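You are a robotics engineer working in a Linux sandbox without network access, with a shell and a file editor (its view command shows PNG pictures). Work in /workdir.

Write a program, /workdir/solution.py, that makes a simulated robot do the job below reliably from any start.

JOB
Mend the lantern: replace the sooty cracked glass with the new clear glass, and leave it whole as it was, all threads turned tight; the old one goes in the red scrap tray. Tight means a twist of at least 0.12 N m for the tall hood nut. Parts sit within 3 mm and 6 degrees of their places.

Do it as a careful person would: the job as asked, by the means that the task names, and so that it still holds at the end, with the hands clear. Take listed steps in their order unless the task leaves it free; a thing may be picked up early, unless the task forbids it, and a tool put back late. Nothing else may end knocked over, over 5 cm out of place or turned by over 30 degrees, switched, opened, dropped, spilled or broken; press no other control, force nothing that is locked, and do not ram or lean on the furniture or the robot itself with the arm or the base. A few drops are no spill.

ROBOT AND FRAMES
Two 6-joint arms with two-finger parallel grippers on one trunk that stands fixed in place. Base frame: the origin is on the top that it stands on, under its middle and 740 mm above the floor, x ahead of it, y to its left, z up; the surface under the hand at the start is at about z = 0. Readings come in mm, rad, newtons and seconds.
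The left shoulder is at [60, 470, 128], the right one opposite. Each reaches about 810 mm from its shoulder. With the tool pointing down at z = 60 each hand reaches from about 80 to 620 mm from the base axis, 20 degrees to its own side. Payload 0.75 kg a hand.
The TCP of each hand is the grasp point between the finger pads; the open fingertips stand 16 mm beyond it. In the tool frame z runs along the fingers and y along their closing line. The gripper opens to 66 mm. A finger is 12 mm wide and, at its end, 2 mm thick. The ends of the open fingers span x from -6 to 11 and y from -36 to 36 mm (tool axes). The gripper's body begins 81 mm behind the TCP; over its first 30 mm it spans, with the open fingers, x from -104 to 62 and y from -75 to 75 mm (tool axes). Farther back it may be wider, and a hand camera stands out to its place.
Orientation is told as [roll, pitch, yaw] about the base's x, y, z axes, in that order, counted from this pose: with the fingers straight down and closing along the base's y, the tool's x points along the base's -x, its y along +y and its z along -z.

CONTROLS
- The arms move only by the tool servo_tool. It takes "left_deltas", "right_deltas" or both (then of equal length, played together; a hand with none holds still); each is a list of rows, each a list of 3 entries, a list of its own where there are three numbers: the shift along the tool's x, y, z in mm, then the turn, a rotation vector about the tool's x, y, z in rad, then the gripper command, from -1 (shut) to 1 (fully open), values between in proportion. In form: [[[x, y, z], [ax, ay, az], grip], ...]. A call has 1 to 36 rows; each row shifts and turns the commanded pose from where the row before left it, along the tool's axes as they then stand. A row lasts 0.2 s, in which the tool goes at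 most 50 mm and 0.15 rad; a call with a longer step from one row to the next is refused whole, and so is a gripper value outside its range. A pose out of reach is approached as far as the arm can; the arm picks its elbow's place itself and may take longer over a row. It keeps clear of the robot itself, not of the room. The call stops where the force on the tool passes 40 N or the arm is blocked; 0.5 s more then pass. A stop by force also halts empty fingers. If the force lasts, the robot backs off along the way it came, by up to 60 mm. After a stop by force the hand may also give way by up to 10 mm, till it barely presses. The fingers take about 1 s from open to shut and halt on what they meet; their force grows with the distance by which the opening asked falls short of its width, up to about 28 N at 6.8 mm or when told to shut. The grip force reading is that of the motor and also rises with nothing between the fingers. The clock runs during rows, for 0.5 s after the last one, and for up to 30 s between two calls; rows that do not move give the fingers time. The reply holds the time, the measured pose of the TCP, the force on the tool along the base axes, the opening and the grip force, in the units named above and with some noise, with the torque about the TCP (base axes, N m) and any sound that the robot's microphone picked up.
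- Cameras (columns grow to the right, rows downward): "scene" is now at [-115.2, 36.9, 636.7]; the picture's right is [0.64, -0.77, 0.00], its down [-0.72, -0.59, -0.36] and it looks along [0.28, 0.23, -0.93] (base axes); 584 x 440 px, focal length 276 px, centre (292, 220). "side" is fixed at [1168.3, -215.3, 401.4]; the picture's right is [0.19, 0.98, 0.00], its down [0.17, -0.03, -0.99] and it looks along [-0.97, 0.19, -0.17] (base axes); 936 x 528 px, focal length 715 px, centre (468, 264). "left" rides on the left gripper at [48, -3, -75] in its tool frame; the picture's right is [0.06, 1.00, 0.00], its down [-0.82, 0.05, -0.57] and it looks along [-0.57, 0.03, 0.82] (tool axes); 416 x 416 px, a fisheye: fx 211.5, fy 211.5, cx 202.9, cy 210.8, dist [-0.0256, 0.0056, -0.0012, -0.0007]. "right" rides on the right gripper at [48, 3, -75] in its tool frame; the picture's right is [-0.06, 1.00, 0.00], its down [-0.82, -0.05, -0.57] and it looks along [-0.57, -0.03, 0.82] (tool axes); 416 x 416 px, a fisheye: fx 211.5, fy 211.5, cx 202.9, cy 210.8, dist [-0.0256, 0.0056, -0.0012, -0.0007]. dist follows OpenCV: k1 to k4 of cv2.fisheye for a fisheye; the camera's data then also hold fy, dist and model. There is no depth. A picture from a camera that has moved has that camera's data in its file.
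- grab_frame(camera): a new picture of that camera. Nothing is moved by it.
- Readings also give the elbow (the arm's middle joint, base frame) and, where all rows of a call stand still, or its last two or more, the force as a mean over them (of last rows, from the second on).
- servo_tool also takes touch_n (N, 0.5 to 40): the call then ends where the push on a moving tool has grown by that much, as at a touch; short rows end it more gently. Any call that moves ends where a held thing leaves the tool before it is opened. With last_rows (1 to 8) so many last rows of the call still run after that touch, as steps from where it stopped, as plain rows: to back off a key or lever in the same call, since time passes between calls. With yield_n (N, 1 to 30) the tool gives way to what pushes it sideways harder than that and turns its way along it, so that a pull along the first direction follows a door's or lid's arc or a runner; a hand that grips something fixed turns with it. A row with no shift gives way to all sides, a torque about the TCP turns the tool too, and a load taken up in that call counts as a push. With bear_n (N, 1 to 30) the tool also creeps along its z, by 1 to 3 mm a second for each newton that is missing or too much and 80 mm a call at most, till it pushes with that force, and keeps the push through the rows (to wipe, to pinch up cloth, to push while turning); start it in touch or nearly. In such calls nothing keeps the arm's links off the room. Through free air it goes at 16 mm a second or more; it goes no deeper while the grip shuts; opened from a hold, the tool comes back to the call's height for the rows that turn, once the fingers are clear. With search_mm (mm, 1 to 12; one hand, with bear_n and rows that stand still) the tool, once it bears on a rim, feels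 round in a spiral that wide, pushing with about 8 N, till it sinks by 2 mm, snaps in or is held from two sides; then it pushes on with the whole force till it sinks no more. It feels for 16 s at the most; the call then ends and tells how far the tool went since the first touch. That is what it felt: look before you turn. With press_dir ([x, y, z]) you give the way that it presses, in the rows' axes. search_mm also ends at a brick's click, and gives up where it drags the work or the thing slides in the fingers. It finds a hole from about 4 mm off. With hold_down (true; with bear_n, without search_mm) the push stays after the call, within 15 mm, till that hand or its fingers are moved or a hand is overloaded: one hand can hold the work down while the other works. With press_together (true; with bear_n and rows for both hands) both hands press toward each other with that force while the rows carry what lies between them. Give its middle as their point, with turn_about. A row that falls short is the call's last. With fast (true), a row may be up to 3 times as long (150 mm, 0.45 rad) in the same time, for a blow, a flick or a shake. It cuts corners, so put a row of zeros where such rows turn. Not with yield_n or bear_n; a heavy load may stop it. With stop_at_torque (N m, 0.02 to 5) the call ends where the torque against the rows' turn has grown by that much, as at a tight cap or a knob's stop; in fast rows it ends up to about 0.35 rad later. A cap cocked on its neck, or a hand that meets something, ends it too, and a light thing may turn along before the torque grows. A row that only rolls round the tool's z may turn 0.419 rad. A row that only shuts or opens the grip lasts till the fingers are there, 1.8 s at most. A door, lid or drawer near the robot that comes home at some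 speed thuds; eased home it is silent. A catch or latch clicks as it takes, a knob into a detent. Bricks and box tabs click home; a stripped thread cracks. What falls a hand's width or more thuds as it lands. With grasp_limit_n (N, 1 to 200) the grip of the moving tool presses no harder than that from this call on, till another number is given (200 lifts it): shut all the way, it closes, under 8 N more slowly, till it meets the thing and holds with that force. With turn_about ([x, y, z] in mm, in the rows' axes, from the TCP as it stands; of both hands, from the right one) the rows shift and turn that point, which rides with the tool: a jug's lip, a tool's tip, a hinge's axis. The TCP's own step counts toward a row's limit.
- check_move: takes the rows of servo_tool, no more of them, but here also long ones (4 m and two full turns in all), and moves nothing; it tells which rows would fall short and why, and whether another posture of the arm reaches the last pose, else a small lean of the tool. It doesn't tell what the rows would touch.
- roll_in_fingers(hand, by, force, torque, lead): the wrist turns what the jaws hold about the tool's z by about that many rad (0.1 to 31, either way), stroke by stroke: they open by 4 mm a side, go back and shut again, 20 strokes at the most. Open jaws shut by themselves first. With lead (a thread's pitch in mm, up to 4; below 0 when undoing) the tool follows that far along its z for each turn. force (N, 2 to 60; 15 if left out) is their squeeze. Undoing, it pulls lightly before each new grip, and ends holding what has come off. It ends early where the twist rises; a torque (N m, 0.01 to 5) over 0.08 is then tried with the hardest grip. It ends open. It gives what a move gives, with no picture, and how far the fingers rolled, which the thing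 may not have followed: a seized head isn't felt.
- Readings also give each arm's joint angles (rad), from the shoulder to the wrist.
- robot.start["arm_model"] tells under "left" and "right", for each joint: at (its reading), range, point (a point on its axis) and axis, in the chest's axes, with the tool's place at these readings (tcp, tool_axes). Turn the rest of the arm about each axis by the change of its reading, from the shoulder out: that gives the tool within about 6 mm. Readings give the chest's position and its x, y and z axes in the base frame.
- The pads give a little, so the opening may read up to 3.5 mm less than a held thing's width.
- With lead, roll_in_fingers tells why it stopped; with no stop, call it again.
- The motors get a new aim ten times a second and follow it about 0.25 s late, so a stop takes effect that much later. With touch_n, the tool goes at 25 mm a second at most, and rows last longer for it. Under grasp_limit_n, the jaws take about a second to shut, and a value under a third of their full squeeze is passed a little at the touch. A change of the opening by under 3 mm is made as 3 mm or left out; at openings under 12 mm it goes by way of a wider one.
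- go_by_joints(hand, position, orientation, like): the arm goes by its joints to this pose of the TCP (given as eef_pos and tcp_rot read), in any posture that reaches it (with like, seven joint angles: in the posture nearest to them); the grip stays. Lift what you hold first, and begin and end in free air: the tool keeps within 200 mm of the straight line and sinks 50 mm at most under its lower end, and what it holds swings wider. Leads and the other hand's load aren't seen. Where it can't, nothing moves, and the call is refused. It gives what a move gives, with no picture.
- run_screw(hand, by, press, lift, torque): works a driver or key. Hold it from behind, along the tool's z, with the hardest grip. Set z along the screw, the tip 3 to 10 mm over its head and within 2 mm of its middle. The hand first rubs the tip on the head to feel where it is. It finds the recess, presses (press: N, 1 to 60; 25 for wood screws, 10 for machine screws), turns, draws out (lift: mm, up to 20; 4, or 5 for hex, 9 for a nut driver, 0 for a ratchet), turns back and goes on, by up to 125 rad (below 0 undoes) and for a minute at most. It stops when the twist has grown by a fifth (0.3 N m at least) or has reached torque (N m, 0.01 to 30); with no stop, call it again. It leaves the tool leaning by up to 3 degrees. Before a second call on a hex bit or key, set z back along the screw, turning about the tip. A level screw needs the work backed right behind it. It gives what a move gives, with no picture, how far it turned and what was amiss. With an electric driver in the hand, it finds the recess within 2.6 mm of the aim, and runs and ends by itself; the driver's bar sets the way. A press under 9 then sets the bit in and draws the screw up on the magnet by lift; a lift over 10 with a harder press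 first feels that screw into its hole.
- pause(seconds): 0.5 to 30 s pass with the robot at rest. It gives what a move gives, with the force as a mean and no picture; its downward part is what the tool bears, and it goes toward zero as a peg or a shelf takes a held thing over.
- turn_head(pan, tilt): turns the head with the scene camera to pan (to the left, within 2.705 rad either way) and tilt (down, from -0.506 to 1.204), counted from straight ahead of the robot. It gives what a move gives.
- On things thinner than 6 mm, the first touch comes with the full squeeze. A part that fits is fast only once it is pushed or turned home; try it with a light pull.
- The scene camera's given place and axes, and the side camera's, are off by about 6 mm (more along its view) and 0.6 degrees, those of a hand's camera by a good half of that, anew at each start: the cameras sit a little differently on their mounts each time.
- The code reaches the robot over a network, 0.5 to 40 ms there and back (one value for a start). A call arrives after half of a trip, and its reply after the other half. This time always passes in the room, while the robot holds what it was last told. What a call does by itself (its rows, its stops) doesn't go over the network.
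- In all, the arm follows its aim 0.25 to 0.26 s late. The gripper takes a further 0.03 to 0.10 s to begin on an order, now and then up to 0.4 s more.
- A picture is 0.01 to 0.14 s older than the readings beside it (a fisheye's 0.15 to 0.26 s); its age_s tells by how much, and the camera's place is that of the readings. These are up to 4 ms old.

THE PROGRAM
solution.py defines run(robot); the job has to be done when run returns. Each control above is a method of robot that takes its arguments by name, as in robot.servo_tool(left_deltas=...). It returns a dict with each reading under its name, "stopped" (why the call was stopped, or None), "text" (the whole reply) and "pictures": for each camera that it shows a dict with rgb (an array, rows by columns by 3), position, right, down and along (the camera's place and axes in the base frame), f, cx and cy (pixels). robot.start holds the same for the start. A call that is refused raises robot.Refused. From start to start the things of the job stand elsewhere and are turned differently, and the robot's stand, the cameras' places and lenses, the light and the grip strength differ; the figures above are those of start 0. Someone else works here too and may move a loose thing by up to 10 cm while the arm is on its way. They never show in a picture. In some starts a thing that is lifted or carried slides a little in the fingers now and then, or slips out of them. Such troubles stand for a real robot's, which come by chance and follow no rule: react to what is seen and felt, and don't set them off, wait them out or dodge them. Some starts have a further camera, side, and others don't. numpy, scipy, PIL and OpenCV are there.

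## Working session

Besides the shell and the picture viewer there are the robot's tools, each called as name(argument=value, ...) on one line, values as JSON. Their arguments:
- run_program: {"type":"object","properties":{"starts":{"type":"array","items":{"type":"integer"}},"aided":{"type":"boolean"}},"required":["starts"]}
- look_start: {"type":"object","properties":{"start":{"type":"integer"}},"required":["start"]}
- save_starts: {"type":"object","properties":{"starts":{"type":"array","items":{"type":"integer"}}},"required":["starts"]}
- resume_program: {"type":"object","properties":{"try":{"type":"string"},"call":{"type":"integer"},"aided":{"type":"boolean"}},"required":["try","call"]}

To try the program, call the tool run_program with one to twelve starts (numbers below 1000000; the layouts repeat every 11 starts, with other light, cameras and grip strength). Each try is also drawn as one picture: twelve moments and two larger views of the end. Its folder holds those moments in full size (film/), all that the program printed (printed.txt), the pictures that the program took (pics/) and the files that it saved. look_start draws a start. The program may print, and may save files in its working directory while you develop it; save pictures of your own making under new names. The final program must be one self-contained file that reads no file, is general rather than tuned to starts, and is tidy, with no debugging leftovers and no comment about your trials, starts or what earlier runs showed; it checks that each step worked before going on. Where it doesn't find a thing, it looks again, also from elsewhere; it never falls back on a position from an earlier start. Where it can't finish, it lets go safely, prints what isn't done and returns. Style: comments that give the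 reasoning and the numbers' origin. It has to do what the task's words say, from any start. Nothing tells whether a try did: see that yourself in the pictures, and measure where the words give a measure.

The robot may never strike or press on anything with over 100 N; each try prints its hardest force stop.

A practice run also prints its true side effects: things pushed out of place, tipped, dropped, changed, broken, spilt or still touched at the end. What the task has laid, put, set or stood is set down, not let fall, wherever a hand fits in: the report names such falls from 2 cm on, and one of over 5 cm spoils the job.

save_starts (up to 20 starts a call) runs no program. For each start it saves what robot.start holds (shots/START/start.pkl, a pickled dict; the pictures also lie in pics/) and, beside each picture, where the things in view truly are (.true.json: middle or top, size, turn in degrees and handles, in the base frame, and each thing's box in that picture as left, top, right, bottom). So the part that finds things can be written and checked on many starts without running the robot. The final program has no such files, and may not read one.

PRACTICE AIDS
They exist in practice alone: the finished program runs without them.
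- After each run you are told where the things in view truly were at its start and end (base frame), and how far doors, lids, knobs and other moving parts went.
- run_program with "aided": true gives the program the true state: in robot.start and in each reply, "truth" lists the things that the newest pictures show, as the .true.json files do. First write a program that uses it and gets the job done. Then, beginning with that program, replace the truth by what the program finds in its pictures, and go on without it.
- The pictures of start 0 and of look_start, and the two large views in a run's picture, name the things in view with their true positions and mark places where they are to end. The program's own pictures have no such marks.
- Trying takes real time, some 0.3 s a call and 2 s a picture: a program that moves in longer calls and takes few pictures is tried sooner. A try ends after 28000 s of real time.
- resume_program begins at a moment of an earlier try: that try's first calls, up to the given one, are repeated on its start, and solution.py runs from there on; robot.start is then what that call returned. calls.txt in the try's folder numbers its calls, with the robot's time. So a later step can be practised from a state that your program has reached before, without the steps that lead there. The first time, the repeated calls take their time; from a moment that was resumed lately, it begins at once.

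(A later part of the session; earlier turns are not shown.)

```bash
cd /workdir && sed -n 420,800p src/60_job.py
```

```text
                self.room.add_to_map(picture)
            note('  cal', worst, np.degrees(arm.cal.values[:6]), arm.cal.values[6:9], mark.pose[:3, 3])  #D
            if len(arm.cal.sightings) >= 6:
                if worst < 6 and arm.cal.fingers:
                    arm.calibrated = True
                    return
                arm.cal.begin(mark.pose)
        raise Trouble("the %s arm gets no steady view of the %s" % (arm.side, mark.name))

    # -- choosing how to take a thing

    def place_at(self, thing, goal):
        """A thing's pose at a goal, which is the lantern, the tray or a point of the table."""
        if goal is self.lantern:
            return goal.pose @ thing.slot(0.0)
        if goal is self.tray:
            return upright(goal.pose[:2, 3], TRAY_FLOOR + thing.kind.height, yaw_of(goal.pose))
        return upright(goal, thing.kind.height)

    @staticmethod
    def lift(kind, on_lantern):
        """How far a thing is lifted straight up: over the tray's rim, or 10 mm over what it passes on the lantern."""
        if not on_lantern:
            return 35.0
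        return (COLLAR.seat if kind is HOOD else TANK.height) + 10.0 - (kind.seat - kind.height)

    def efforts(self, arm, thing, place, on_lantern, lean, spare=0.0):
        """For each of TURNS, how awkward it is to hold a thing at this place and to lift it clear; inf if impossible.

        spare is the reach that has to be left over.
        """
        kind = thing.kind
        grips = [place @ pointing_down([0, 0, kind.grip_z], turn, lean) for turn in TURNS]
        top, out = self.lift(kind, on_lantern) + 5, spare * heading(arm.azimuth(place[:3, 3]))
        low, high = ([arm.cal.readings_for(moved(T, z * UP)) for T in grips] for z in (-5, top))
        possible = np.array([arm.links.allows(a) and arm.links.allows(b) and arm.reaches(moved(T, [*out, top]))
                             for a, b, T in zip(low, high, grips)])
        skip = [thing, self.other(arm)] + (self.assembly() if on_lantern else [self.tray, self.board] * (kind is GLASS))
        gap = np.minimum(self.room.gaps(arm, low, skip), self.room.gaps(arm, high, skip))
        above = self.room.gaps(arm, [arm.cal.readings_for(moved(T, 110 * UP)) for T in grips], skip)     # the way in
        # On the lantern the fingers close across the line of the studs: the camera then sees both, and beside
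        # the glass the fingers have room for 45 degrees either way.
        across = np.abs(np.sin(TURNS)) * (on_lantern and kind is not NUT)
        effort = np.abs(np.array(low)[:, 5]) + 6 * ramp(np.minimum(gap, above), 35, 8) + 4 * lean + 3 * across
        return np.where(possible & (gap > 8) & (across < (0.72 if kind is GLASS else 2)), effort, np.inf)

    def best_grip(self, arm, thing, goal, source=None):
        """The least effort to take a thing to a goal, and the turn and lean of the grip for it."""
        options, keyed = [], goal is self.lantern and thing.kind.period
        start = (thing.pose, thing.mounted) if source is None else (self.place_at(thing, source), False)
        spare = 18.0 * (thing.kind is GLASS)        # a glass may change hands, and each arm has its own idea of a place
        for lean in (0.0, 0.2, 0.4) if thing.kind is GLASS else (0.0,):     # leaning out adds 40 and 80 mm of reach
            leaving = self.efforts(arm, thing, self.place_at(thing, goal), goal is self.lantern, lean, spare)
            total = self.efforts(arm, thing, *start, lean, spare * (source is not None))
            total += leaving if keyed else leaving.min()
            options.append((total.min(), TURNS[total.argmin()], lean))
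        return min(options)

    def assembly(self):
        return [self.lantern] + [part for part in self.parts if part.mounted]

    def other(self, arm):
        return self.arms[arm is self.arms[0]]

    def handover(self, thing, goal, giver, taker):
        """A place where one arm can leave a thing for the other, or for a new grip of its own; or else None."""
        places = self.room.free_places(thing, [giver, taker], self.lantern.pose[:3, 3], 14)
        options = [(self.best_grip(giver, thing, p)[0] + self.best_grip(taker, thing, goal, p)[0] + 0.1 * i, i, p)
                   for i, p in enumerate(places)]
        return min(options)[2] if options and min(options)[0] < np.inf else None

    def parking(self, arm, thing):
        """A place on the table for a part.  Room is kept for handing over, and for the larger parts to come."""
        middle, kept = self.lantern.pose[:3, 3], []
        if self.other(arm).distance(middle) > 500 and thing.kind is not GLASS:
            kept += [(*p, 60.0) for p in self.room.free_places(self.old, self.arms, middle + [150, 0, 0], 1)]
        for part in (self.hood, self.collar):
            if part.mounted and part.kind.radius > thing.kind.radius:
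                kept += [(*p, 70.0) for p in self.room.free_places(part, [arm], middle, 1, kept)]
        for spared in (kept, []):
            for p in self.room.free_places(thing, [arm], middle, 30, spared):
                if self.efforts(arm, thing, self.place_at(thing, p), False, 0.0).min() < 1.0:
                    return p
        raise Trouble("there is no room for the %s" % thing.name)

    # -- taking and leaving

    def take(self, arm, thing, goal):
        """Grip a thing that has just been seen, and lift it clear.  Gives whether the hand has it."""
        kind = thing.kind
        if not kind.period and not thing.mounted:       # a round thing's turn counts from the arm's own direction
            thing.pose = thing.pose @ pose(R=rot_z(arm.azimuth(thing.pose[:3, 3]) - yaw_of(thing.pose)))
        effort, turn, lean = self.best_grip(arm, thing, goal)
        note('grip', thing.name, effort, turn, lean)  #D
        if effort == np.inf:
            return False
        grip = pointing_down([0, 0, kind.grip_z], turn, lean)
        arm.open_to(kind.opening)
        if not self.reach_round(arm, thing, lambda: thing.pose @ grip):
            return False
        arm.shut(kind.squeeze)
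        status(arm, 'shut')  #D
        if abs(arm.width - kind.width) > 4:
            self.withdraw(arm, thing)
            return False
        height = self.lift(kind, thing.mounted)
        self.hold(arm, thing, turn, lean)
        arm.go(moved(arm.tool, height * UP), 4.0)
        self.look(arm)
        return True

    @staticmethod
    def clear_of(thing, T, by=12.0):
        """The tool pose T drawn up along a thing till the fingertips are this far over it, and over the studs."""
        top = max(thing.kind.span(thing.pose)[1], TANK.height * thing.mounted)
        axis = thing.pose[:3, 2] if stands(thing.pose) else UP
        return moved(T, axis * max(top + by - apply(T, (0, 0, 16))[2], 0))

    def reach_round(self, arm, thing, grip):
        """Bring the open fingers down round a thing, to the tool pose grip(), with a last look from just above."""
        planned = grip()
        self.room.travel(arm, self.clear_of(thing, planned))
        off = self.spot(arm, thing)
        if off is None or off > 8 or norm(twist(inv(planned) @ grip())[3:]) > 0.25:
            return False
        arm.settle(self.clear_of(thing, grip()), within=1.0, heights=4.0)
        # First till the fingertips are 10 mm down its side: should they land on it, they press with 20 N at the most.
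        for T in [self.clear_of(thing, grip(), -10.0)] + [grip()] * bool(stands(thing.pose)):
            note('  from', arm.miss(T, PADS[:3, 3])[0], arm.force)  #D
            if arm.go(T, 6.0) or (arm.tool[2, 3] - T[2, 3] > 4 and arm.force[2] > 9):       # friction gives up to 5 N
                note('  BLOCKED', arm.miss(T, PADS[:3, 3])[0], np.degrees(arm.miss(T, PADS[:3, 3])[1]), arm.force, truth(thing))  #D
                self.withdraw(arm, thing)
                return False
        if stands(thing.pose):
            arm.settle(grip(), PADS[:3, 3], 0.6)
        else:       # the fingertips end so near to what it lies on that they have to feel their way
            arm.lower(grip(), PADS[:3, 3], within=0.8, beyond=0.0)
        return True

    def withdraw(self, arm, thing):
        """Open, and go up till the fingertips are over what they held."""
        if arm.grip == -1:
            arm.open_to(max(thing.kind.opening, arm.width + 11))
        arm.go(self.clear_of(thing, arm.tool, 14.0), 6.0)

    @staticmethod
    def hold(arm, thing, turn=None, lean=0.0):
        """From now on a thing counts as being in the hand, gripped with this turn (else as it stands) and lean."""
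        arm.turn = wrap(hand_yaw(arm.tool) - yaw_of(thing.pose)) if turn is None else turn
        arm.lean_out = lean
        arm.load, arm.grasp = thing, inv(arm.tool) @ thing.pose
        thing.pose, thing.mounted = None, False

    def release(self, arm, goal):
        """From now on what the hand held counts as standing at a goal; the next look has to bear that out."""
        thing, arm.load = arm.load, None
        thing.pose, thing.mounted, thing.doubt = arm.tool @ arm.grasp, goal is self.lantern, 2.0
        thing.rest, thing.rise = self.place_at(thing, goal)[2, 3], THREAD * (thing.mounted and thing.kind is NUT)
        thing.seated = thing.kind is NUT

    def offer(self, arm, goal, turn, attempt=0):
        """Let what the hand holds down at a goal till it bears.  Gives its height over its place, or None.

        turn is the grip's turn in the frame of that place.
        """
        thing, kind, guided = arm.load, arm.load.kind, goal is self.lantern
        top, entry = self.lift(kind, guided), ENTRY[kind] if guided else 0.0
        # After two misses the aim itself is likely to be off, so it is varied by about the holes' play.
        aside = 0.8 * heading(2.1 * attempt) * (attempt >= 2)

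        def tool(height):
            return moved(self.place_at(thing, goal) @ pose(R=rot_z(turn - arm.turn)) @ inv(arm.grasp), [*aside, height])

        if isinstance(goal, Thing) and not any(self.sight_past(arm, goal, lambda: tool(top + 3)) for _ in range(4)):
            return None
        if not (arm.reaches(tool(top)) and arm.reaches(tool(0.0))):
            return None
        self.room.travel(arm, tool(top))
        if not guided:
            self.look(arm)
        if top > entry + 16:
            arm.settle(tool(top), within=1.0, heights=4.0)
            arm.go(tool(entry + 12), 6.0)
            if guided:
                self.look(arm)
        bottom = apply(arm.grasp, (0, 0, -kind.height))
        if guided and kind is NUT:      # it stops on its thread's start, and from 4 N on it slides up in the fingers
            height = arm.lower(tool(THREAD), bottom, entry - THREAD, 0.3, beyond=2.0, bearing_n=2.5)
        else:
            height = arm.lower(tool(0.0), bottom, entry, 0.3 if guided else 2.0, STUD_X * bool(guided and kind.period))
        status(arm, 'lowered %.1f' % height)  #D
        return height

    def leave(self, arm, goal):
        """Set what the hand holds down at a goal and let go.  Gives whether it went down all the way."""
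        thing, kind, guided = arm.load, arm.load.kind, goal is self.lantern
        for attempt in range(5 if guided else 2):
            efforts = self.efforts(arm, thing, self.place_at(thing, goal), guided, arm.lean_out)
            height = self.offer(arm, goal, arm.turn if guided and kind.period else TURNS[efforts.argmin()], attempt)
            if height is None:
                break
            down = height < 6.0         # away from the lantern the arm's heights are good to 3 mm
            if guided:                  # a part that is held up on one side slides or swings in the fingers
                self.look(arm)
                place = arm.tool @ arm.grasp
                down = self.on_seat(thing, place, pose([*place[:2, 3], goal.pose[2, 3]], goal.pose[:3, :3]))
                note('  down', down, twist(inv(self.place_at(thing, goal)) @ place) * DEG)  #D
            if down:
                self.release(arm, goal)
                self.withdraw(arm, thing)
                if self.spot(arm, thing) is None:
                    self.find_again(arm, thing)
                note('left', thing.name, thing.pose[:3, 3], thing.seated, truth(thing), truth(self.lantern))  #D
                return True
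            arm.go(moved(arm.tool, (self.lift(kind, guided) - height) * UP), 4.0)
            if guided and abs(tilt_of(arm.grasp) - arm.lean_out) > 0.12:
                break
        return False

    def park(self, arm, place=None):
        """Set what the hand holds down on the table."""
        for _ in range(3):
            place = self.parking(arm, arm.load) if place is None else place
            if self.leave(arm, place):
                return
            self.room.bare &= norm(self.room.grid - place) > 50         # something lies there after all
            place = None
        raise Trouble("the %s cannot be set down" % arm.load.name)

    def sight_past(self, arm, goal, over):
        """Look at a goal past what the hand holds, from beside the tool pose over().  Gives whether it is unmoved."""
        shift = np.array(ASIDE[arm.load.kind] if goal is self.lantern else (0, 70, 0))
        views = [moved(over(), over()[:3, :3] @ (shift * [1, s, 1]) * [1, 1, 0]) for s in (1, -1)]
        views = [T for T in views if arm.reaches(T)] or [over()]
        if not arm.reaches(views[0]):
            return False
        gaps = self.room.gaps(arm, [arm.cal.readings_for(T) for T in views], self.assembly())
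        self.room.travel(arm, views[np.argmax(np.minimum(gaps, 50) - [0.01 * arm.distance(T[:3, 3]) for T in views])])
        off = self.spot(arm, goal)
        if off is None:
            self.find(arm, goal)
        return off is not None and off < 4

    def bring(self, thing, goal=None):
        """Take a thing to the lantern, to the tray, or (with no goal) to a free place on the table."""
        for _ in range(14):
            if self.arrived(thing, goal):
                return
            arm, stop = self.choose_arm(thing, goal)
            note('bring', thing.name, arm.side, getattr(stop, 'name', stop))  #D
            if not arm.calibrated:
                self.calibrate(arm, min((self.tray, self.board), key=lambda mark: arm.distance(mark.pose[:3, 3])))
            if stop is self.tray:
                self.find(arm, stop)
            self.find(arm, thing)
            if thing.kind in OVERTURNED:
                self.turn_over(arm, thing)
            elif stop is None or not stands(thing.pose):
                self.rescue(arm, thing)
            elif self.take(arm, thing, stop):
                if not isinstance(stop, Thing):
                    self.park(arm, stop)
                elif not self.leave(arm, stop):         # a new grip may do better
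                    self.park(arm)
                    if stop is self.lantern and thing is not self.new:
                        self.check_under(arm, thing)
        raise Trouble("the %s does not get to its place" % thing.name)

    def check_under(self, arm, part):
        """A part that does not go on may meet the one under it askew."""
        under = self.parts[self.parts.index(part) - 1]
        under.seated = False
        self.find_again(arm, under)
        self.bring(under, self.lantern)

    def choose_arm(self, thing, goal):
        """The arm for a thing's next move, and where to: the goal, a place on the table, or None if it has fallen."""
        nearest = sorted(self.arms, key=lambda arm: arm.distance(thing.pose[:3, 3]))
        if not stands(thing.pose):
            return nearest[0], None
        if thing.kind in OVERTURNED:
            return min(self.arms, key=lambda arm: self.best_pinch(arm, thing)[0] + 4 * (not arm.calibrated)), None
        if goal is None:
            return self.main, self.parking(self.main, thing)
        # Only the main arm has learnt its errors at the lantern, so the close fit of the holes is left to it.
        able = [self.main] if thing.kind.period else self.arms
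        efforts = [self.best_grip(arm, thing, goal)[0] + 2 * (not arm.calibrated) for arm in able]
        if min(efforts) < np.inf:
            return able[int(np.argmin(efforts))], goal
        for giver in nearest:
            stop = self.handover(thing, goal, giver, self.main if thing.kind.period else self.other(giver))
            if stop is not None:
                return giver, stop
        raise Trouble("no way is found to get the %s to the %s" % (thing.name, goal.name))

    def arrived(self, thing, goal):
        """Whether a thing was last seen at its goal: home on the lantern, or on the tray's floor within its walls."""
        if goal is self.tray:
            off = apply(inv(goal.pose) @ thing.pose, (0, 0, -thing.kind.height / 2))
            flat = tilt_of(thing.pose) < 0.1 or tilt_of(thing.pose) > np.pi / 2 - 0.1
            return flat and np.all(np.abs(off[:2]) < [34, 24]) and thing.kind.span(thing.pose)[0] < TRAY_FLOOR + 8
        if goal is self.lantern:
            return thing.mounted and thing.seated
        return not thing.mounted and thing.kind not in OVERTURNED

    def find_again(self, arm, thing):
        """Find a thing that was let go: on the lantern if it was there, else on the table below."""
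        last = thing.pose
        if thing.mounted:
            with contextlib.suppress(Trouble):
                return self.find(arm, thing)
            thing.rest, thing.pose = thing.kind.height, upright(last[:2, 3], thing.kind.height, yaw_of(last))
            thing.mounted, thing.doubt = False, 30.0
        self.find(arm, thing)

    def recover(self):
        """Find again what has slipped out of a hand."""
        arm = next(arm for arm in self.arms if arm.load)
        thing, last = arm.load, arm.tool @ arm.grasp
        note('SLIP', thing.name, last[:3, 3])  #D
        over_seat = norm(last[:2, 3] - self.place_at(thing, self.lantern)[:2, 3]) < 25
        goal = self.lantern if over_seat else last[:2, 3]
        self.release(arm, goal)
        thing.pose = self.place_at(thing, goal) if over_seat else upright(goal, thing.rest, yaw_of(last))
        thing.doubt = 5.0 if over_seat else 30.0
        arm.go(moved(arm.tool, 30 * UP), 6.0)       # before they open: the shut fingers may be inside a tube
        arm.open_to(thing.kind.opening)
        self.find_again(arm, thing)
        note('found', thing.name, thing.pose[:3, 3], truth(thing))  #D

    # -- the nuts.  The wrist turns them in strokes; a roll above 0 turns a nut down.

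    def sweep(self, arm, nut):
        """The least and the greatest yaw between which the hand can turn freely over a nut."""
        p = self.place_at(nut, self.lantern)[:3, 3] + NUT.grip_z * UP
        yaws = arm.azimuth(p) + np.linspace(-2.7, 2.7, 37)      # the wrist's range, less its reading's error
        joints = [arm.cal.readings_for(pointing_down(p, yaw)) for yaw in yaws]
        free = self.room.gaps(arm, joints, self.assembly() + [nut]) > 15
        runs = [list(run) for clear, run in itertools.groupby(range(len(yaws)), key=lambda i: free[i]) if clear]
        longest = yaws[max(runs, key=len, default=[])]
        if len(longest) < 6:
            raise Trouble("there is no room to turn the " + nut.name)
        return longest[0], longest[-1]

    def centre_on(self, arm, nut, yaw, within):
        """Look at the nut between the open fingers, and bring them squarely round it.  Gives whether it is there."""
        if self.spot(arm, nut) is None:
            return False
        grip = pointing_down(nut.pose[:3, 3] + NUT.grip_z * UP, yaw)
        note('  centre', arm.miss(grip, PADS[:3, 3])[0])  #D
        if norm(arm.miss(grip, PADS[:3, 3])[0][:2]) > 6:
            return False
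        arm.settle(grip, PADS[:3, 3], within)
        return True

    def grip_nut(self, arm, nut, way, squeeze):
        """Shut the fingers squarely on a nut on its stud, for a stroke down (way 1) or up (-1).  Gives its angle.

        A few newtons sideways shift the whole lantern, so every stroke starts from a new look.  So does the turn
        back: the open fingers pass the nut by just 5 mm, and the hand springs aside as they let go.
        """
        def grip():
            return pointing_down(nut.pose[:3, 3] + NUT.grip_z * UP, yaws[way > 0])

        for _ in range(6):
            if arm.grip == -1:          # still shut on it from the last stroke
                yaws = self.sweep(arm, nut)
                arm.open_to(NUT.opening)
                there = self.centre_on(arm, nut, hand_yaw(arm.tool), 1.2)
                if there:
                    arm.roll(arm.links.sign * (arm.cal.readings_for(grip())[5] - arm.q[5]))
            else:
                self.find(arm, nut)
                arm.open_to(NUT.opening)
                yaws = self.sweep(arm, nut)
                there = self.reach_round(arm, nut, grip)
            if there and self.centre_on(arm, nut, yaws[way > 0], 0.45):
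                miss = norm(arm.miss(grip(), PADS[:3, 3])[0][:2])  #D
                arm.shut(squeeze)
                note('gripped', nut.name, 'miss', miss, 'rise', nut.rise, 'w', arm.width, truth(nut), truth(self.lantern))  #D
                if abs(arm.width - NUT.width) < 4:
```

```bash
cd /workdir && sed -n 800,1160p src/60_job.py
```

```text
                if abs(arm.width - NUT.width) < 4:
                    return yaws[1] - yaws[0]
            self.withdraw(arm, nut)
        raise Trouble("the %s cannot be gripped" % nut.name)

    def held_rise(self, arm):
        """How far the nut in the hand is over its seat, by a new picture in which the lantern may be tipped.

        The brim alone looks the same tipped as shifted, so the fit keeps the stud under the nut.
        """
        picture, nut = self.look(arm), arm.load
        held, stud = arm.tool @ arm.grasp, self.lantern.pose @ pose([nut.stud, 0, 0])
        shape, guess = self.shape_of(self.lantern).at(-nut.stud, 0.0), pose([*held[:2, 3], stud[2, 3]], stud[:3, :3])
        trials = offsets(heights=(0.0, 2.0, 4.0, 6.0), turns=(-0.04, 0.0, 0.04))
        fit = best_of(locate(picture, shape, guess @ pose(R=rot_y(tip)), TIPPED, trials, WIDE)
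                      for tip in (0.0, -0.05 * np.sign(nut.stud)))
        rise = (inv(fit.place if fit.support > 0.5 else stud) @ held)[2, 3] - nut.slot(0.0)[2, 3]
        note('held rise', rise, fit.support, fit.seen, fit.place[2, 3], np.degrees(tilt_of(fit.place)), truth(nut))  #D
        return rise

    def comes_away(self, arm):
        """Try the nut in the hand with a light pull.  One that is fast is left on its stud, still gripped.

        A free nut rises from the hood as far as the hand does.  On a fast one the fingers slide, or the lantern tips.
        """
        nut, before, z = arm.load, self.held_rise(arm), arm.tool[2, 3]
        for height in (6.0, 11.0):      # the longer pull only if the short one leaves a doubt
            for _ in range(4):
                if arm.tool[2, 3] < z + height - 1.5:
                    arm.go(moved(arm.tool, (z + height - arm.tool[2, 3]) * UP), 2.0)
            lifted = arm.tool[2, 3] - z
            share = (self.held_rise(arm) - before) / max(lifted, 3.0)
            if not 0.3 < share < 0.8:
                break
        if share > 0.6:
            return True
        arm.go(moved(arm.tool, -lifted * UP), 2.0)
        self.release(arm, self.lantern)
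        nut.rise, nut.doubt = before, 0.0
        nut.pose = self.lantern.pose @ nut.slot()
        return False

    def take_off(self, nut):
        """Turn a nut off its stud and stand it on the table."""
        arm, turned = self.main, 0.0
        for _ in range(3 if nut.mounted and nut.rise < 1.5 else 0):
            # A tight nut lets go within 0.7 rad.  Pressed down meanwhile, the lantern does not turn along.
            self.grip_nut(arm, nut, -1, HARDEST)
            arm.roll(-0.7, 0.1, bear_n=6)
            status(arm, 'broke')  #D
            if arm.steady_twist(3) > -0.09:     # the light grip's limit
                break
        while nut.mounted:
            angle = self.grip_nut(arm, nut, -1, NUT.squeeze)
            arm.roll(-angle)
            turned += PITCH * angle / (2 * np.pi)
            # The fingers must not open on a free nut, so the pulls begin early: its rise is measured to about 0.3 mm.
            if max(nut.rise + PITCH * angle / (2 * np.pi), turned - 1.0) > THREAD - 0.6:
                self.hold(arm, nut)
                if self.comes_away(arm):
                    arm.go(moved(arm.tool, 12 * UP), 4.0)
                    self.park(arm)
                elif turned > 3 * THREAD:
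                    raise Trouble("the %s does not come off" % nut.name)
        self.rescue(arm, nut)

    def hood_is_askew(self, arm):
        """Whether a hood that no nut holds yet has one side up on a stud.  It then leans by 0.1 rad."""
        if any(nut.mounted for nut in self.nuts):
            return False
        fit = self.askew_fit(self.look(arm), self.hood, self.hood.pose)
        note('  hood', fit.support, np.degrees(tilt_of(fit.place)))  #D
        return fit.support > 0.7 and tilt_of(fit.place) > 0.06

    def set_on(self, nut):
        """Set a nut on its stud and give it a first stroke, till a pull shows that its thread has taken."""
        arm = self.main
        for attempt in range(12):
            if not arm.load:
                self.find(arm, nut)
                self.rescue(arm, nut)
            if nut.mounted:             # it has slipped on to its stud
                angle = self.grip_nut(arm, nut, 1, NUT.squeeze)
                self.hold(arm, nut)
            else:
                if not arm.load and not self.take(arm, nut, self.lantern):
                    continue
                low, high = self.sweep(arm, nut)
                angle = high - low
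                if self.offer(arm, self.lantern, high - yaw_of(self.lantern.pose), attempt) is None:
                    continue
            if self.hood_is_askew(arm):
                arm.go(moved(arm.tool, 14 * UP), 4.0)
                self.park(arm)
                self.check_under(arm, nut)
                continue
            if self.held_rise(arm) < (THREAD + ENTRY[NUT]) / 2:         # else it stands on the stud's top
                arm.roll(angle)
            if not self.comes_away(arm):
                return
            arm.go(moved(arm.tool, 6 * UP), 4.0)
            if attempt % 4 == 3 or tilt_of(arm.grasp) > 0.12 or arm.width < NUT.width - 3:
                self.park(arm)          # a new grip may do better
        raise Trouble("the thread of the %s does not take" % nut.name)

    @staticmethod
    def wrench(arm, angle, friction, seated):
        """Turn the gripped nut on in small steps, with the hardest grip.  Gives the greatest twist that it has borne.

        On its seat the twist rises by 0.3 N m a radian, till the lantern turns along on the table or the fingers
        slip; that spares the thread.  Slipping fingers roll off the nut within 0.3 rad, so the stroke ends as soon
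        as the twist has had time to rise, or falls off.
        """
        arm.shut(HARDEST)
        arm.go(moved(arm.tool, -4.0 * UP), 2.0)         # some 8 N down, so that the lantern holds on to the table
        twists, borne = [0.0], 0.0
        while angle > 0.3 and borne < MARGINS[0] * TIGHT:
            step = 0.06 if seated or max(twists[-2:]) > 0.05 else 0.25
            angle -= step
            if arm.roll(step):
                break
            twists.append((arm.steady_twist(3) if arm.twisting > friction + 0.04 else arm.twisting) - friction)
            borne = max(borne, np.mean(twists[-2:]))
            note('twist %.3f' % twists[-1], 'friction %.3f' % friction, step)  #D
            levelled = sum(t > 0.75 * TIGHT for t in twists) >= 9 or sum(t > 1.25 * TIGHT for t in twists) >= 4
            if levelled or borne > 0.75 * TIGHT and twists[-1] < 0.55 * borne:
                break
        return borne

    def tighten(self, nut):
        """Run a nut down and turn it tight.  A twist that it has borne proves that, since it would else give way."""
        arm, idle, borne = self.main, [], []
        for _ in range(30):
            angle = self.grip_nut(arm, nut, 1, NUT.squeeze)
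            if nut.rise > 1.6 and not borne:            # a stroke's 0.7 mm, and twice the error of the measured rise
                if not arm.roll(angle, stop_at_torque=0.1):
                    idle.append(arm.steady_twist(3))
                    continue
            friction = np.clip(np.median(idle or [0.03]), 0.0, 0.05)       # the wrist's own, as a free nut shows it
            twist = self.wrench(arm, angle, friction, bool(borne))
            if twist > 0.75 * TIGHT or borne:
                borne.append(twist)
                self.withdraw(arm, nut)
                if max(borne) > MARGINS[len(borne) - 1] * TIGHT:
                    note('TIGHT', nut.name, nut.rise, np.array(borne) * 1000, truth(nut), truth(self.lantern))  #D
                    if nut.rise > 2.5:
                        raise Trouble("the %s has stuck above its seat" % nut.name)
                    return
                if len(borne) == len(MARGINS):
                    break
        raise Trouble("the %s does not get tight" % nut.name)

    # -- a nut or a glass that has fallen

    @staticmethod
    def loose_grip(kind, place, turn, lean):
        """The tool pose that grips such a thing anywhere.  For one on its side, the turn counts from its axis."""
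        lying = tilt_of(place) > 0.8
        by_head = kind is NUT and not (lying and abs(np.sin(turn)) > 0.5)       # else end to end
        handle = apply(place, (0, 0, -6.0 if by_head else -kind.height / 2))
        handle[2] = max(handle[2], kind.span(place)[0] + 11.5)
        return pointing_down(handle, turn + bearing(place[:3, 2]) * lying, lean) @ inv(TIPS)

    def strain(self, arm, thing, T):
        """How awkward it is to have the tool at T and to lift it from there; inf if impossible."""
        joints = [arm.cal.readings_for(moved(T, z * UP)) for z in (3.0, 45.0)]
        lean = -np.arcsin(T[2, 0])
        if not all(arm.links.allows(q) for q in joints) or not np.min(SWINGS) - 0.06 < lean < np.max(SWINGS) + 0.06:
            return np.inf
        gap = self.room.gaps(arm, joints, [thing]).min()
        return abs(joints[0][5]) / 2 + 6 * ramp(gap, 30, 2) if gap > 2 else np.inf

    def best_swing(self, arm, thing, place):
        """The least effort to get a thing at this place nearer to upright, and the turn and the two leans for it."""
        options, kind = [], thing.kind
        # A nut on its side is taken across its axis or end to end; a glass is too long for the latter.
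        turns = TURNS[::2] if tilt_of(place) < 0.8 else TURNS[::6] if kind is NUT else TURNS[::12]
        for turn, (lean, after) in itertools.product(turns, SWINGS):
            T = self.loose_grip(kind, place, turn, lean)
            swung = self.loose_grip(kind, place, turn, after) @ inv(T) @ place
            gain = swung[2, 2] - place[2, 2] if kind is NUT else abs(swung[2, 2]) - abs(place[2, 2])
            if gain > -0.5:     # a hand that leans forward has its camera low, and sees the thing less well
                options.append((self.strain(arm, thing, T) + 5 * (1 - gain) + 1.5 * max(lean, 0), turn, lean, after))
        return min(options)

    @staticmethod
    def laid(arm, xy, yaw, lean):
        """The pose in which what the hand holds rests on the table, with the tool at about this yaw and lean."""
        R, kind = (pointing_down((0, 0, 0), yaw, lean) @ arm.grasp)[:3, :3], arm.load.kind
        axis = UP * R[2, 2] if abs(R[2, 2]) > 0.7 else np.r_[R[:2, 2], np.clip(R[2, 2], 0, SLANT * (kind is NUT))]
        R = rot_exp(np.cross(R[:, 2], axis / norm(axis))) @ R
        place = pose([*xy, 0], R) @ pose(kind.height / 2 * UP)
        return moved(place, -kind.span(place)[0] * UP)

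    def lay_down(self, arm, lean):
        """Set what the hand holds down with this lean, at a place and heading from which it is easy to take again."""
        thing, options = arm.load, []
        if thing.kind is GLASS and (pointing_down((0, 0, 0), 0.0, lean) @ arm.grasp)[2, 2] < -0.7:
            arm.grasp = arm.grasp @ pose(-GLASS.height * UP, rot_y(np.pi))      # its two ends are alike
        for i, xy in enumerate(self.room.free_places(thing, [arm], arm.tool[:3, 3], 15)):
            for yaw in TURNS[::2]:
                place = self.laid(arm, xy, yaw, lean)
                effort = self.strain(arm, thing, place @ inv(arm.grasp))
                if effort < np.inf:
                    further = 0 if stands(place) else self.best_swing(arm, thing, place)[0]
                    options.append((effort + further, i, yaw, xy))
            if options and min(options)[0] < 2.5:
                break
        if not options:
            raise Trouble("there is no room for the %s" % thing.name)
        _, _, yaw, xy = min(options)
        self.room.travel(arm, moved(self.laid(arm, xy, yaw, lean) @ inv(arm.grasp), 20 * UP))
        self.look(arm)
        arm.lower(self.laid(arm, xy, yaw, lean) @ inv(arm.grasp), TIPS[:3, 3], within=2.0)
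        status(arm, 'laid')  #D
        self.release(arm, xy)
        thing.doubt = 12.0      # it may roll or topple
        self.withdraw(arm, thing)

    def is_handy(self, arm, nut):
        """Whether a standing nut is on the table, with room round it for the usual grip."""
        return nut.pose[2, 3] < BRIM and self.efforts(arm, nut, nut.pose, False, 0.0).min() < np.inf

    def rescue(self, arm, thing):
        """See that a loose thing stands where the hand can take it; a quarter turn at a time rights it."""
        kind = thing.kind
        for _ in range(8):
            if thing.mounted or stands(thing.pose) and (kind is not NUT or self.is_handy(arm, thing)):
                return
            arm.open_to(kind.height + 12)
            effort, turn, lean, after = self.best_swing(arm, thing, thing.pose)
            note('rescue', thing.name, thing.pose[:3, 3], thing.pose[:3, 2], effort, turn, lean, after, truth(thing))  #D
            if effort < np.inf and self.reach_round(arm, thing, lambda: self.loose_grip(kind, thing.pose, turn, lean)):
                arm.shut(kind.squeeze)
                status(arm, 'shut')  #D
                if kind.width - 4 < arm.width < kind.height + 4:
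                    self.hold(arm, thing)
                    arm.go(moved(arm.tool, 25 * UP), 4.0)
                    self.look(arm)
                    self.lay_down(arm, after)
                else:
                    self.withdraw(arm, thing)
            self.find(arm, thing)
        raise Trouble("the fallen %s cannot be stood up" % thing.name)

    # -- a hood or a collar that lies upside down

    @staticmethod
    def pinch_poses(part, way, hand):
        """The tool poses that turn a part over by its rim, taken from this side and with the wrist rolled this way.

        The hand leans so far that one finger gets under the rim.  In the pinch the part slants as the fingers do, so
        half a roll of the wrist turns it over.  Its far edge then meets the table, and the near one is let down.
        """
        r = 37.0 if part.kind is COLLAR_OVER and abs(np.sin(way)) > 0.1 else part.kind.radius      # disc, or ear
        out = np.r_[heading(yaw_of(part.pose) + way), 0]
        slant = np.cos(PINCH_LEAN)

        def at(beyond, height, roll):       # the rim 12 mm deep between the fingers
            T = pointing_down(part.pose[:3, 3] + (r + beyond) * out + (height - part.rest) * UP, bearing(-out), PINCH_LEAN)
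            return T @ pose(R=rot_z(roll * hand * np.pi / 2)) @ pose([-TIPS[0, 3], 0, -4.0])

        high = r * slant + part.kind.radius + 14
        return [at(24, part.rest + 6, 1), at(6, part.rest + 6, 1), at(6, high, 1), at(6, high, 0), at(6, high, -1),
                at(6, 2 * r * slant + 4, -1), at(6 + 0.35 * r, 18, -1), at(30 + 0.35 * r, 18, -1),
                at(30 + 0.35 * r, 70, -1)]

    def best_pinch(self, arm, part):
        """The least effort to turn a part over, and the side and the roll for it."""
        options = [(np.inf, 0.0, 1)]
        for way, hand in itertools.product(TURNS, (-1, 1)):
            joints = np.array([arm.cal.readings_for(T) for T in self.pinch_poses(part, way, hand)])
            beside_ear = part.kind is COLLAR_OVER and 0.1 < abs(np.sin(way)) < 0.6
            if all(map(arm.links.allows, joints)) and np.ptp(joints[:, 5]) < 4.5 and not beside_ear:
                gap = self.room.gaps(arm, joints, [part, self.other(arm)]).min()
                options.append((np.abs(joints[:, 3]).max() + 6 * ramp(gap, 40, 5) if gap > 5 else np.inf, way, hand))
        return min(options)

    def turn_over(self, arm, part):
        """Put a part that has just been seen upside down the right way up."""
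        effort, way, hand = self.best_pinch(arm, part)
        note('pinch', part.name, effort, way, hand, truth(part))  #D
        if effort == np.inf:
            raise Trouble("the %s lies upside down, with no room to turn it over" % part.name)
        arm.open_to(part.kind.opening)
        if not self.reach_round(arm, part, lambda: self.pinch_poses(part, way, hand)[0]):
            return
        _, pinch, high, _, _, down, *away = self.pinch_poses(part, way, hand)
        arm.go(pinch, 4.0)
        arm.look(); status(arm, 'forked ' + truth(part))  #D
        arm.shut(part.kind.squeeze)
        arm.look(); status(arm, 'pinched ' + truth(part))  #D
        arm.go(high, 6.0)
        arm.look(); status(arm, 'high ' + truth(part))  #D
        arm.roll(-hand * np.pi, 0.15)
        arm.go(down, 6.0)
        arm.look(); status(arm, 'down ' + truth(part))  #D
        arm.open_to(16)
        for T in away:
            arm.go(T, 5.0)
            arm.look(); status(arm, 'away ' + truth(part))  #D
        part.overturn()
        part.doubt = 30.0       # the next look tells where it lies, and which way up
        self.find(arm, part)

    # -- the whole

    def steps(self):
        """What is to be done, in order.  A step that is begun again takes up from the state that it finds."""
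        yield "find the things", self.survey
        yield "look the lantern over", lambda: self.calibrate(self.main, self.lantern)
        for nut in self.nuts:
            yield "take off the " + nut.name, functools.partial(self.take_off, nut)
        for part in (self.hood, self.collar):
            yield "take off the " + part.name, functools.partial(self.bring, part)
        yield "put the old glass in the tray", functools.partial(self.bring, self.old, self.tray)
        for part in (self.new, self.collar, self.hood):
            yield "put on the " + part.name, functools.partial(self.bring, part, self.lantern)
        for nut in self.nuts:
            yield "put on the " + nut.name, functools.partial(self.set_on, nut)
            yield "tighten the " + nut.name, functools.partial(self.tighten, nut)
        yield "take the hands away", lambda: self.room.stow(self.main)

    def do(self, step):
        for _ in range(6):
            try:
                return step()
            except Slip:
                self.recover()
        raise Trouble("things keep slipping out of the fingers")

    def let_go(self):
        """Leave the work safely: what is held goes on the table, and the open hands draw back."""
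        for arm in self.arms:
            with contextlib.suppress(Trouble, Slip, arm.robot.Refused):
                if arm.load:
                    self.park(arm)
            with contextlib.suppress(Trouble, Slip, arm.robot.Refused):
                if arm.load:            # no free place is in reach: down where it is, till it bears
                    drop = arm.load.kind.span(arm.tool @ arm.grasp)[0]
                    arm.lower(moved(arm.tool, -drop * UP), PADS[:3, 3], within=5.0)
            arm.load = None
            with contextlib.suppress(Trouble, arm.robot.Refused):
                if arm.grip == -1:
                    arm.open_to(min(arm.width + 12, 66))
                    arm.go(moved(arm.tool, 35 * UP), 6.0)
                self.room.stow(arm)


def run(robot):
    job = Job(robot)
    steps = list(job.steps())
    for i, (_, step) in enumerate(steps):
        try:
            job.do(step)
        except (Trouble, robot.Refused) as trouble:
            job.let_go()
            print("Stopped: %s.  Not done: %s." % (trouble, "; ".join(name for name, _ in steps[i:])))
            return
    print("The lantern is mended, both nuts are tight, and the old glass is in the tray.")
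```

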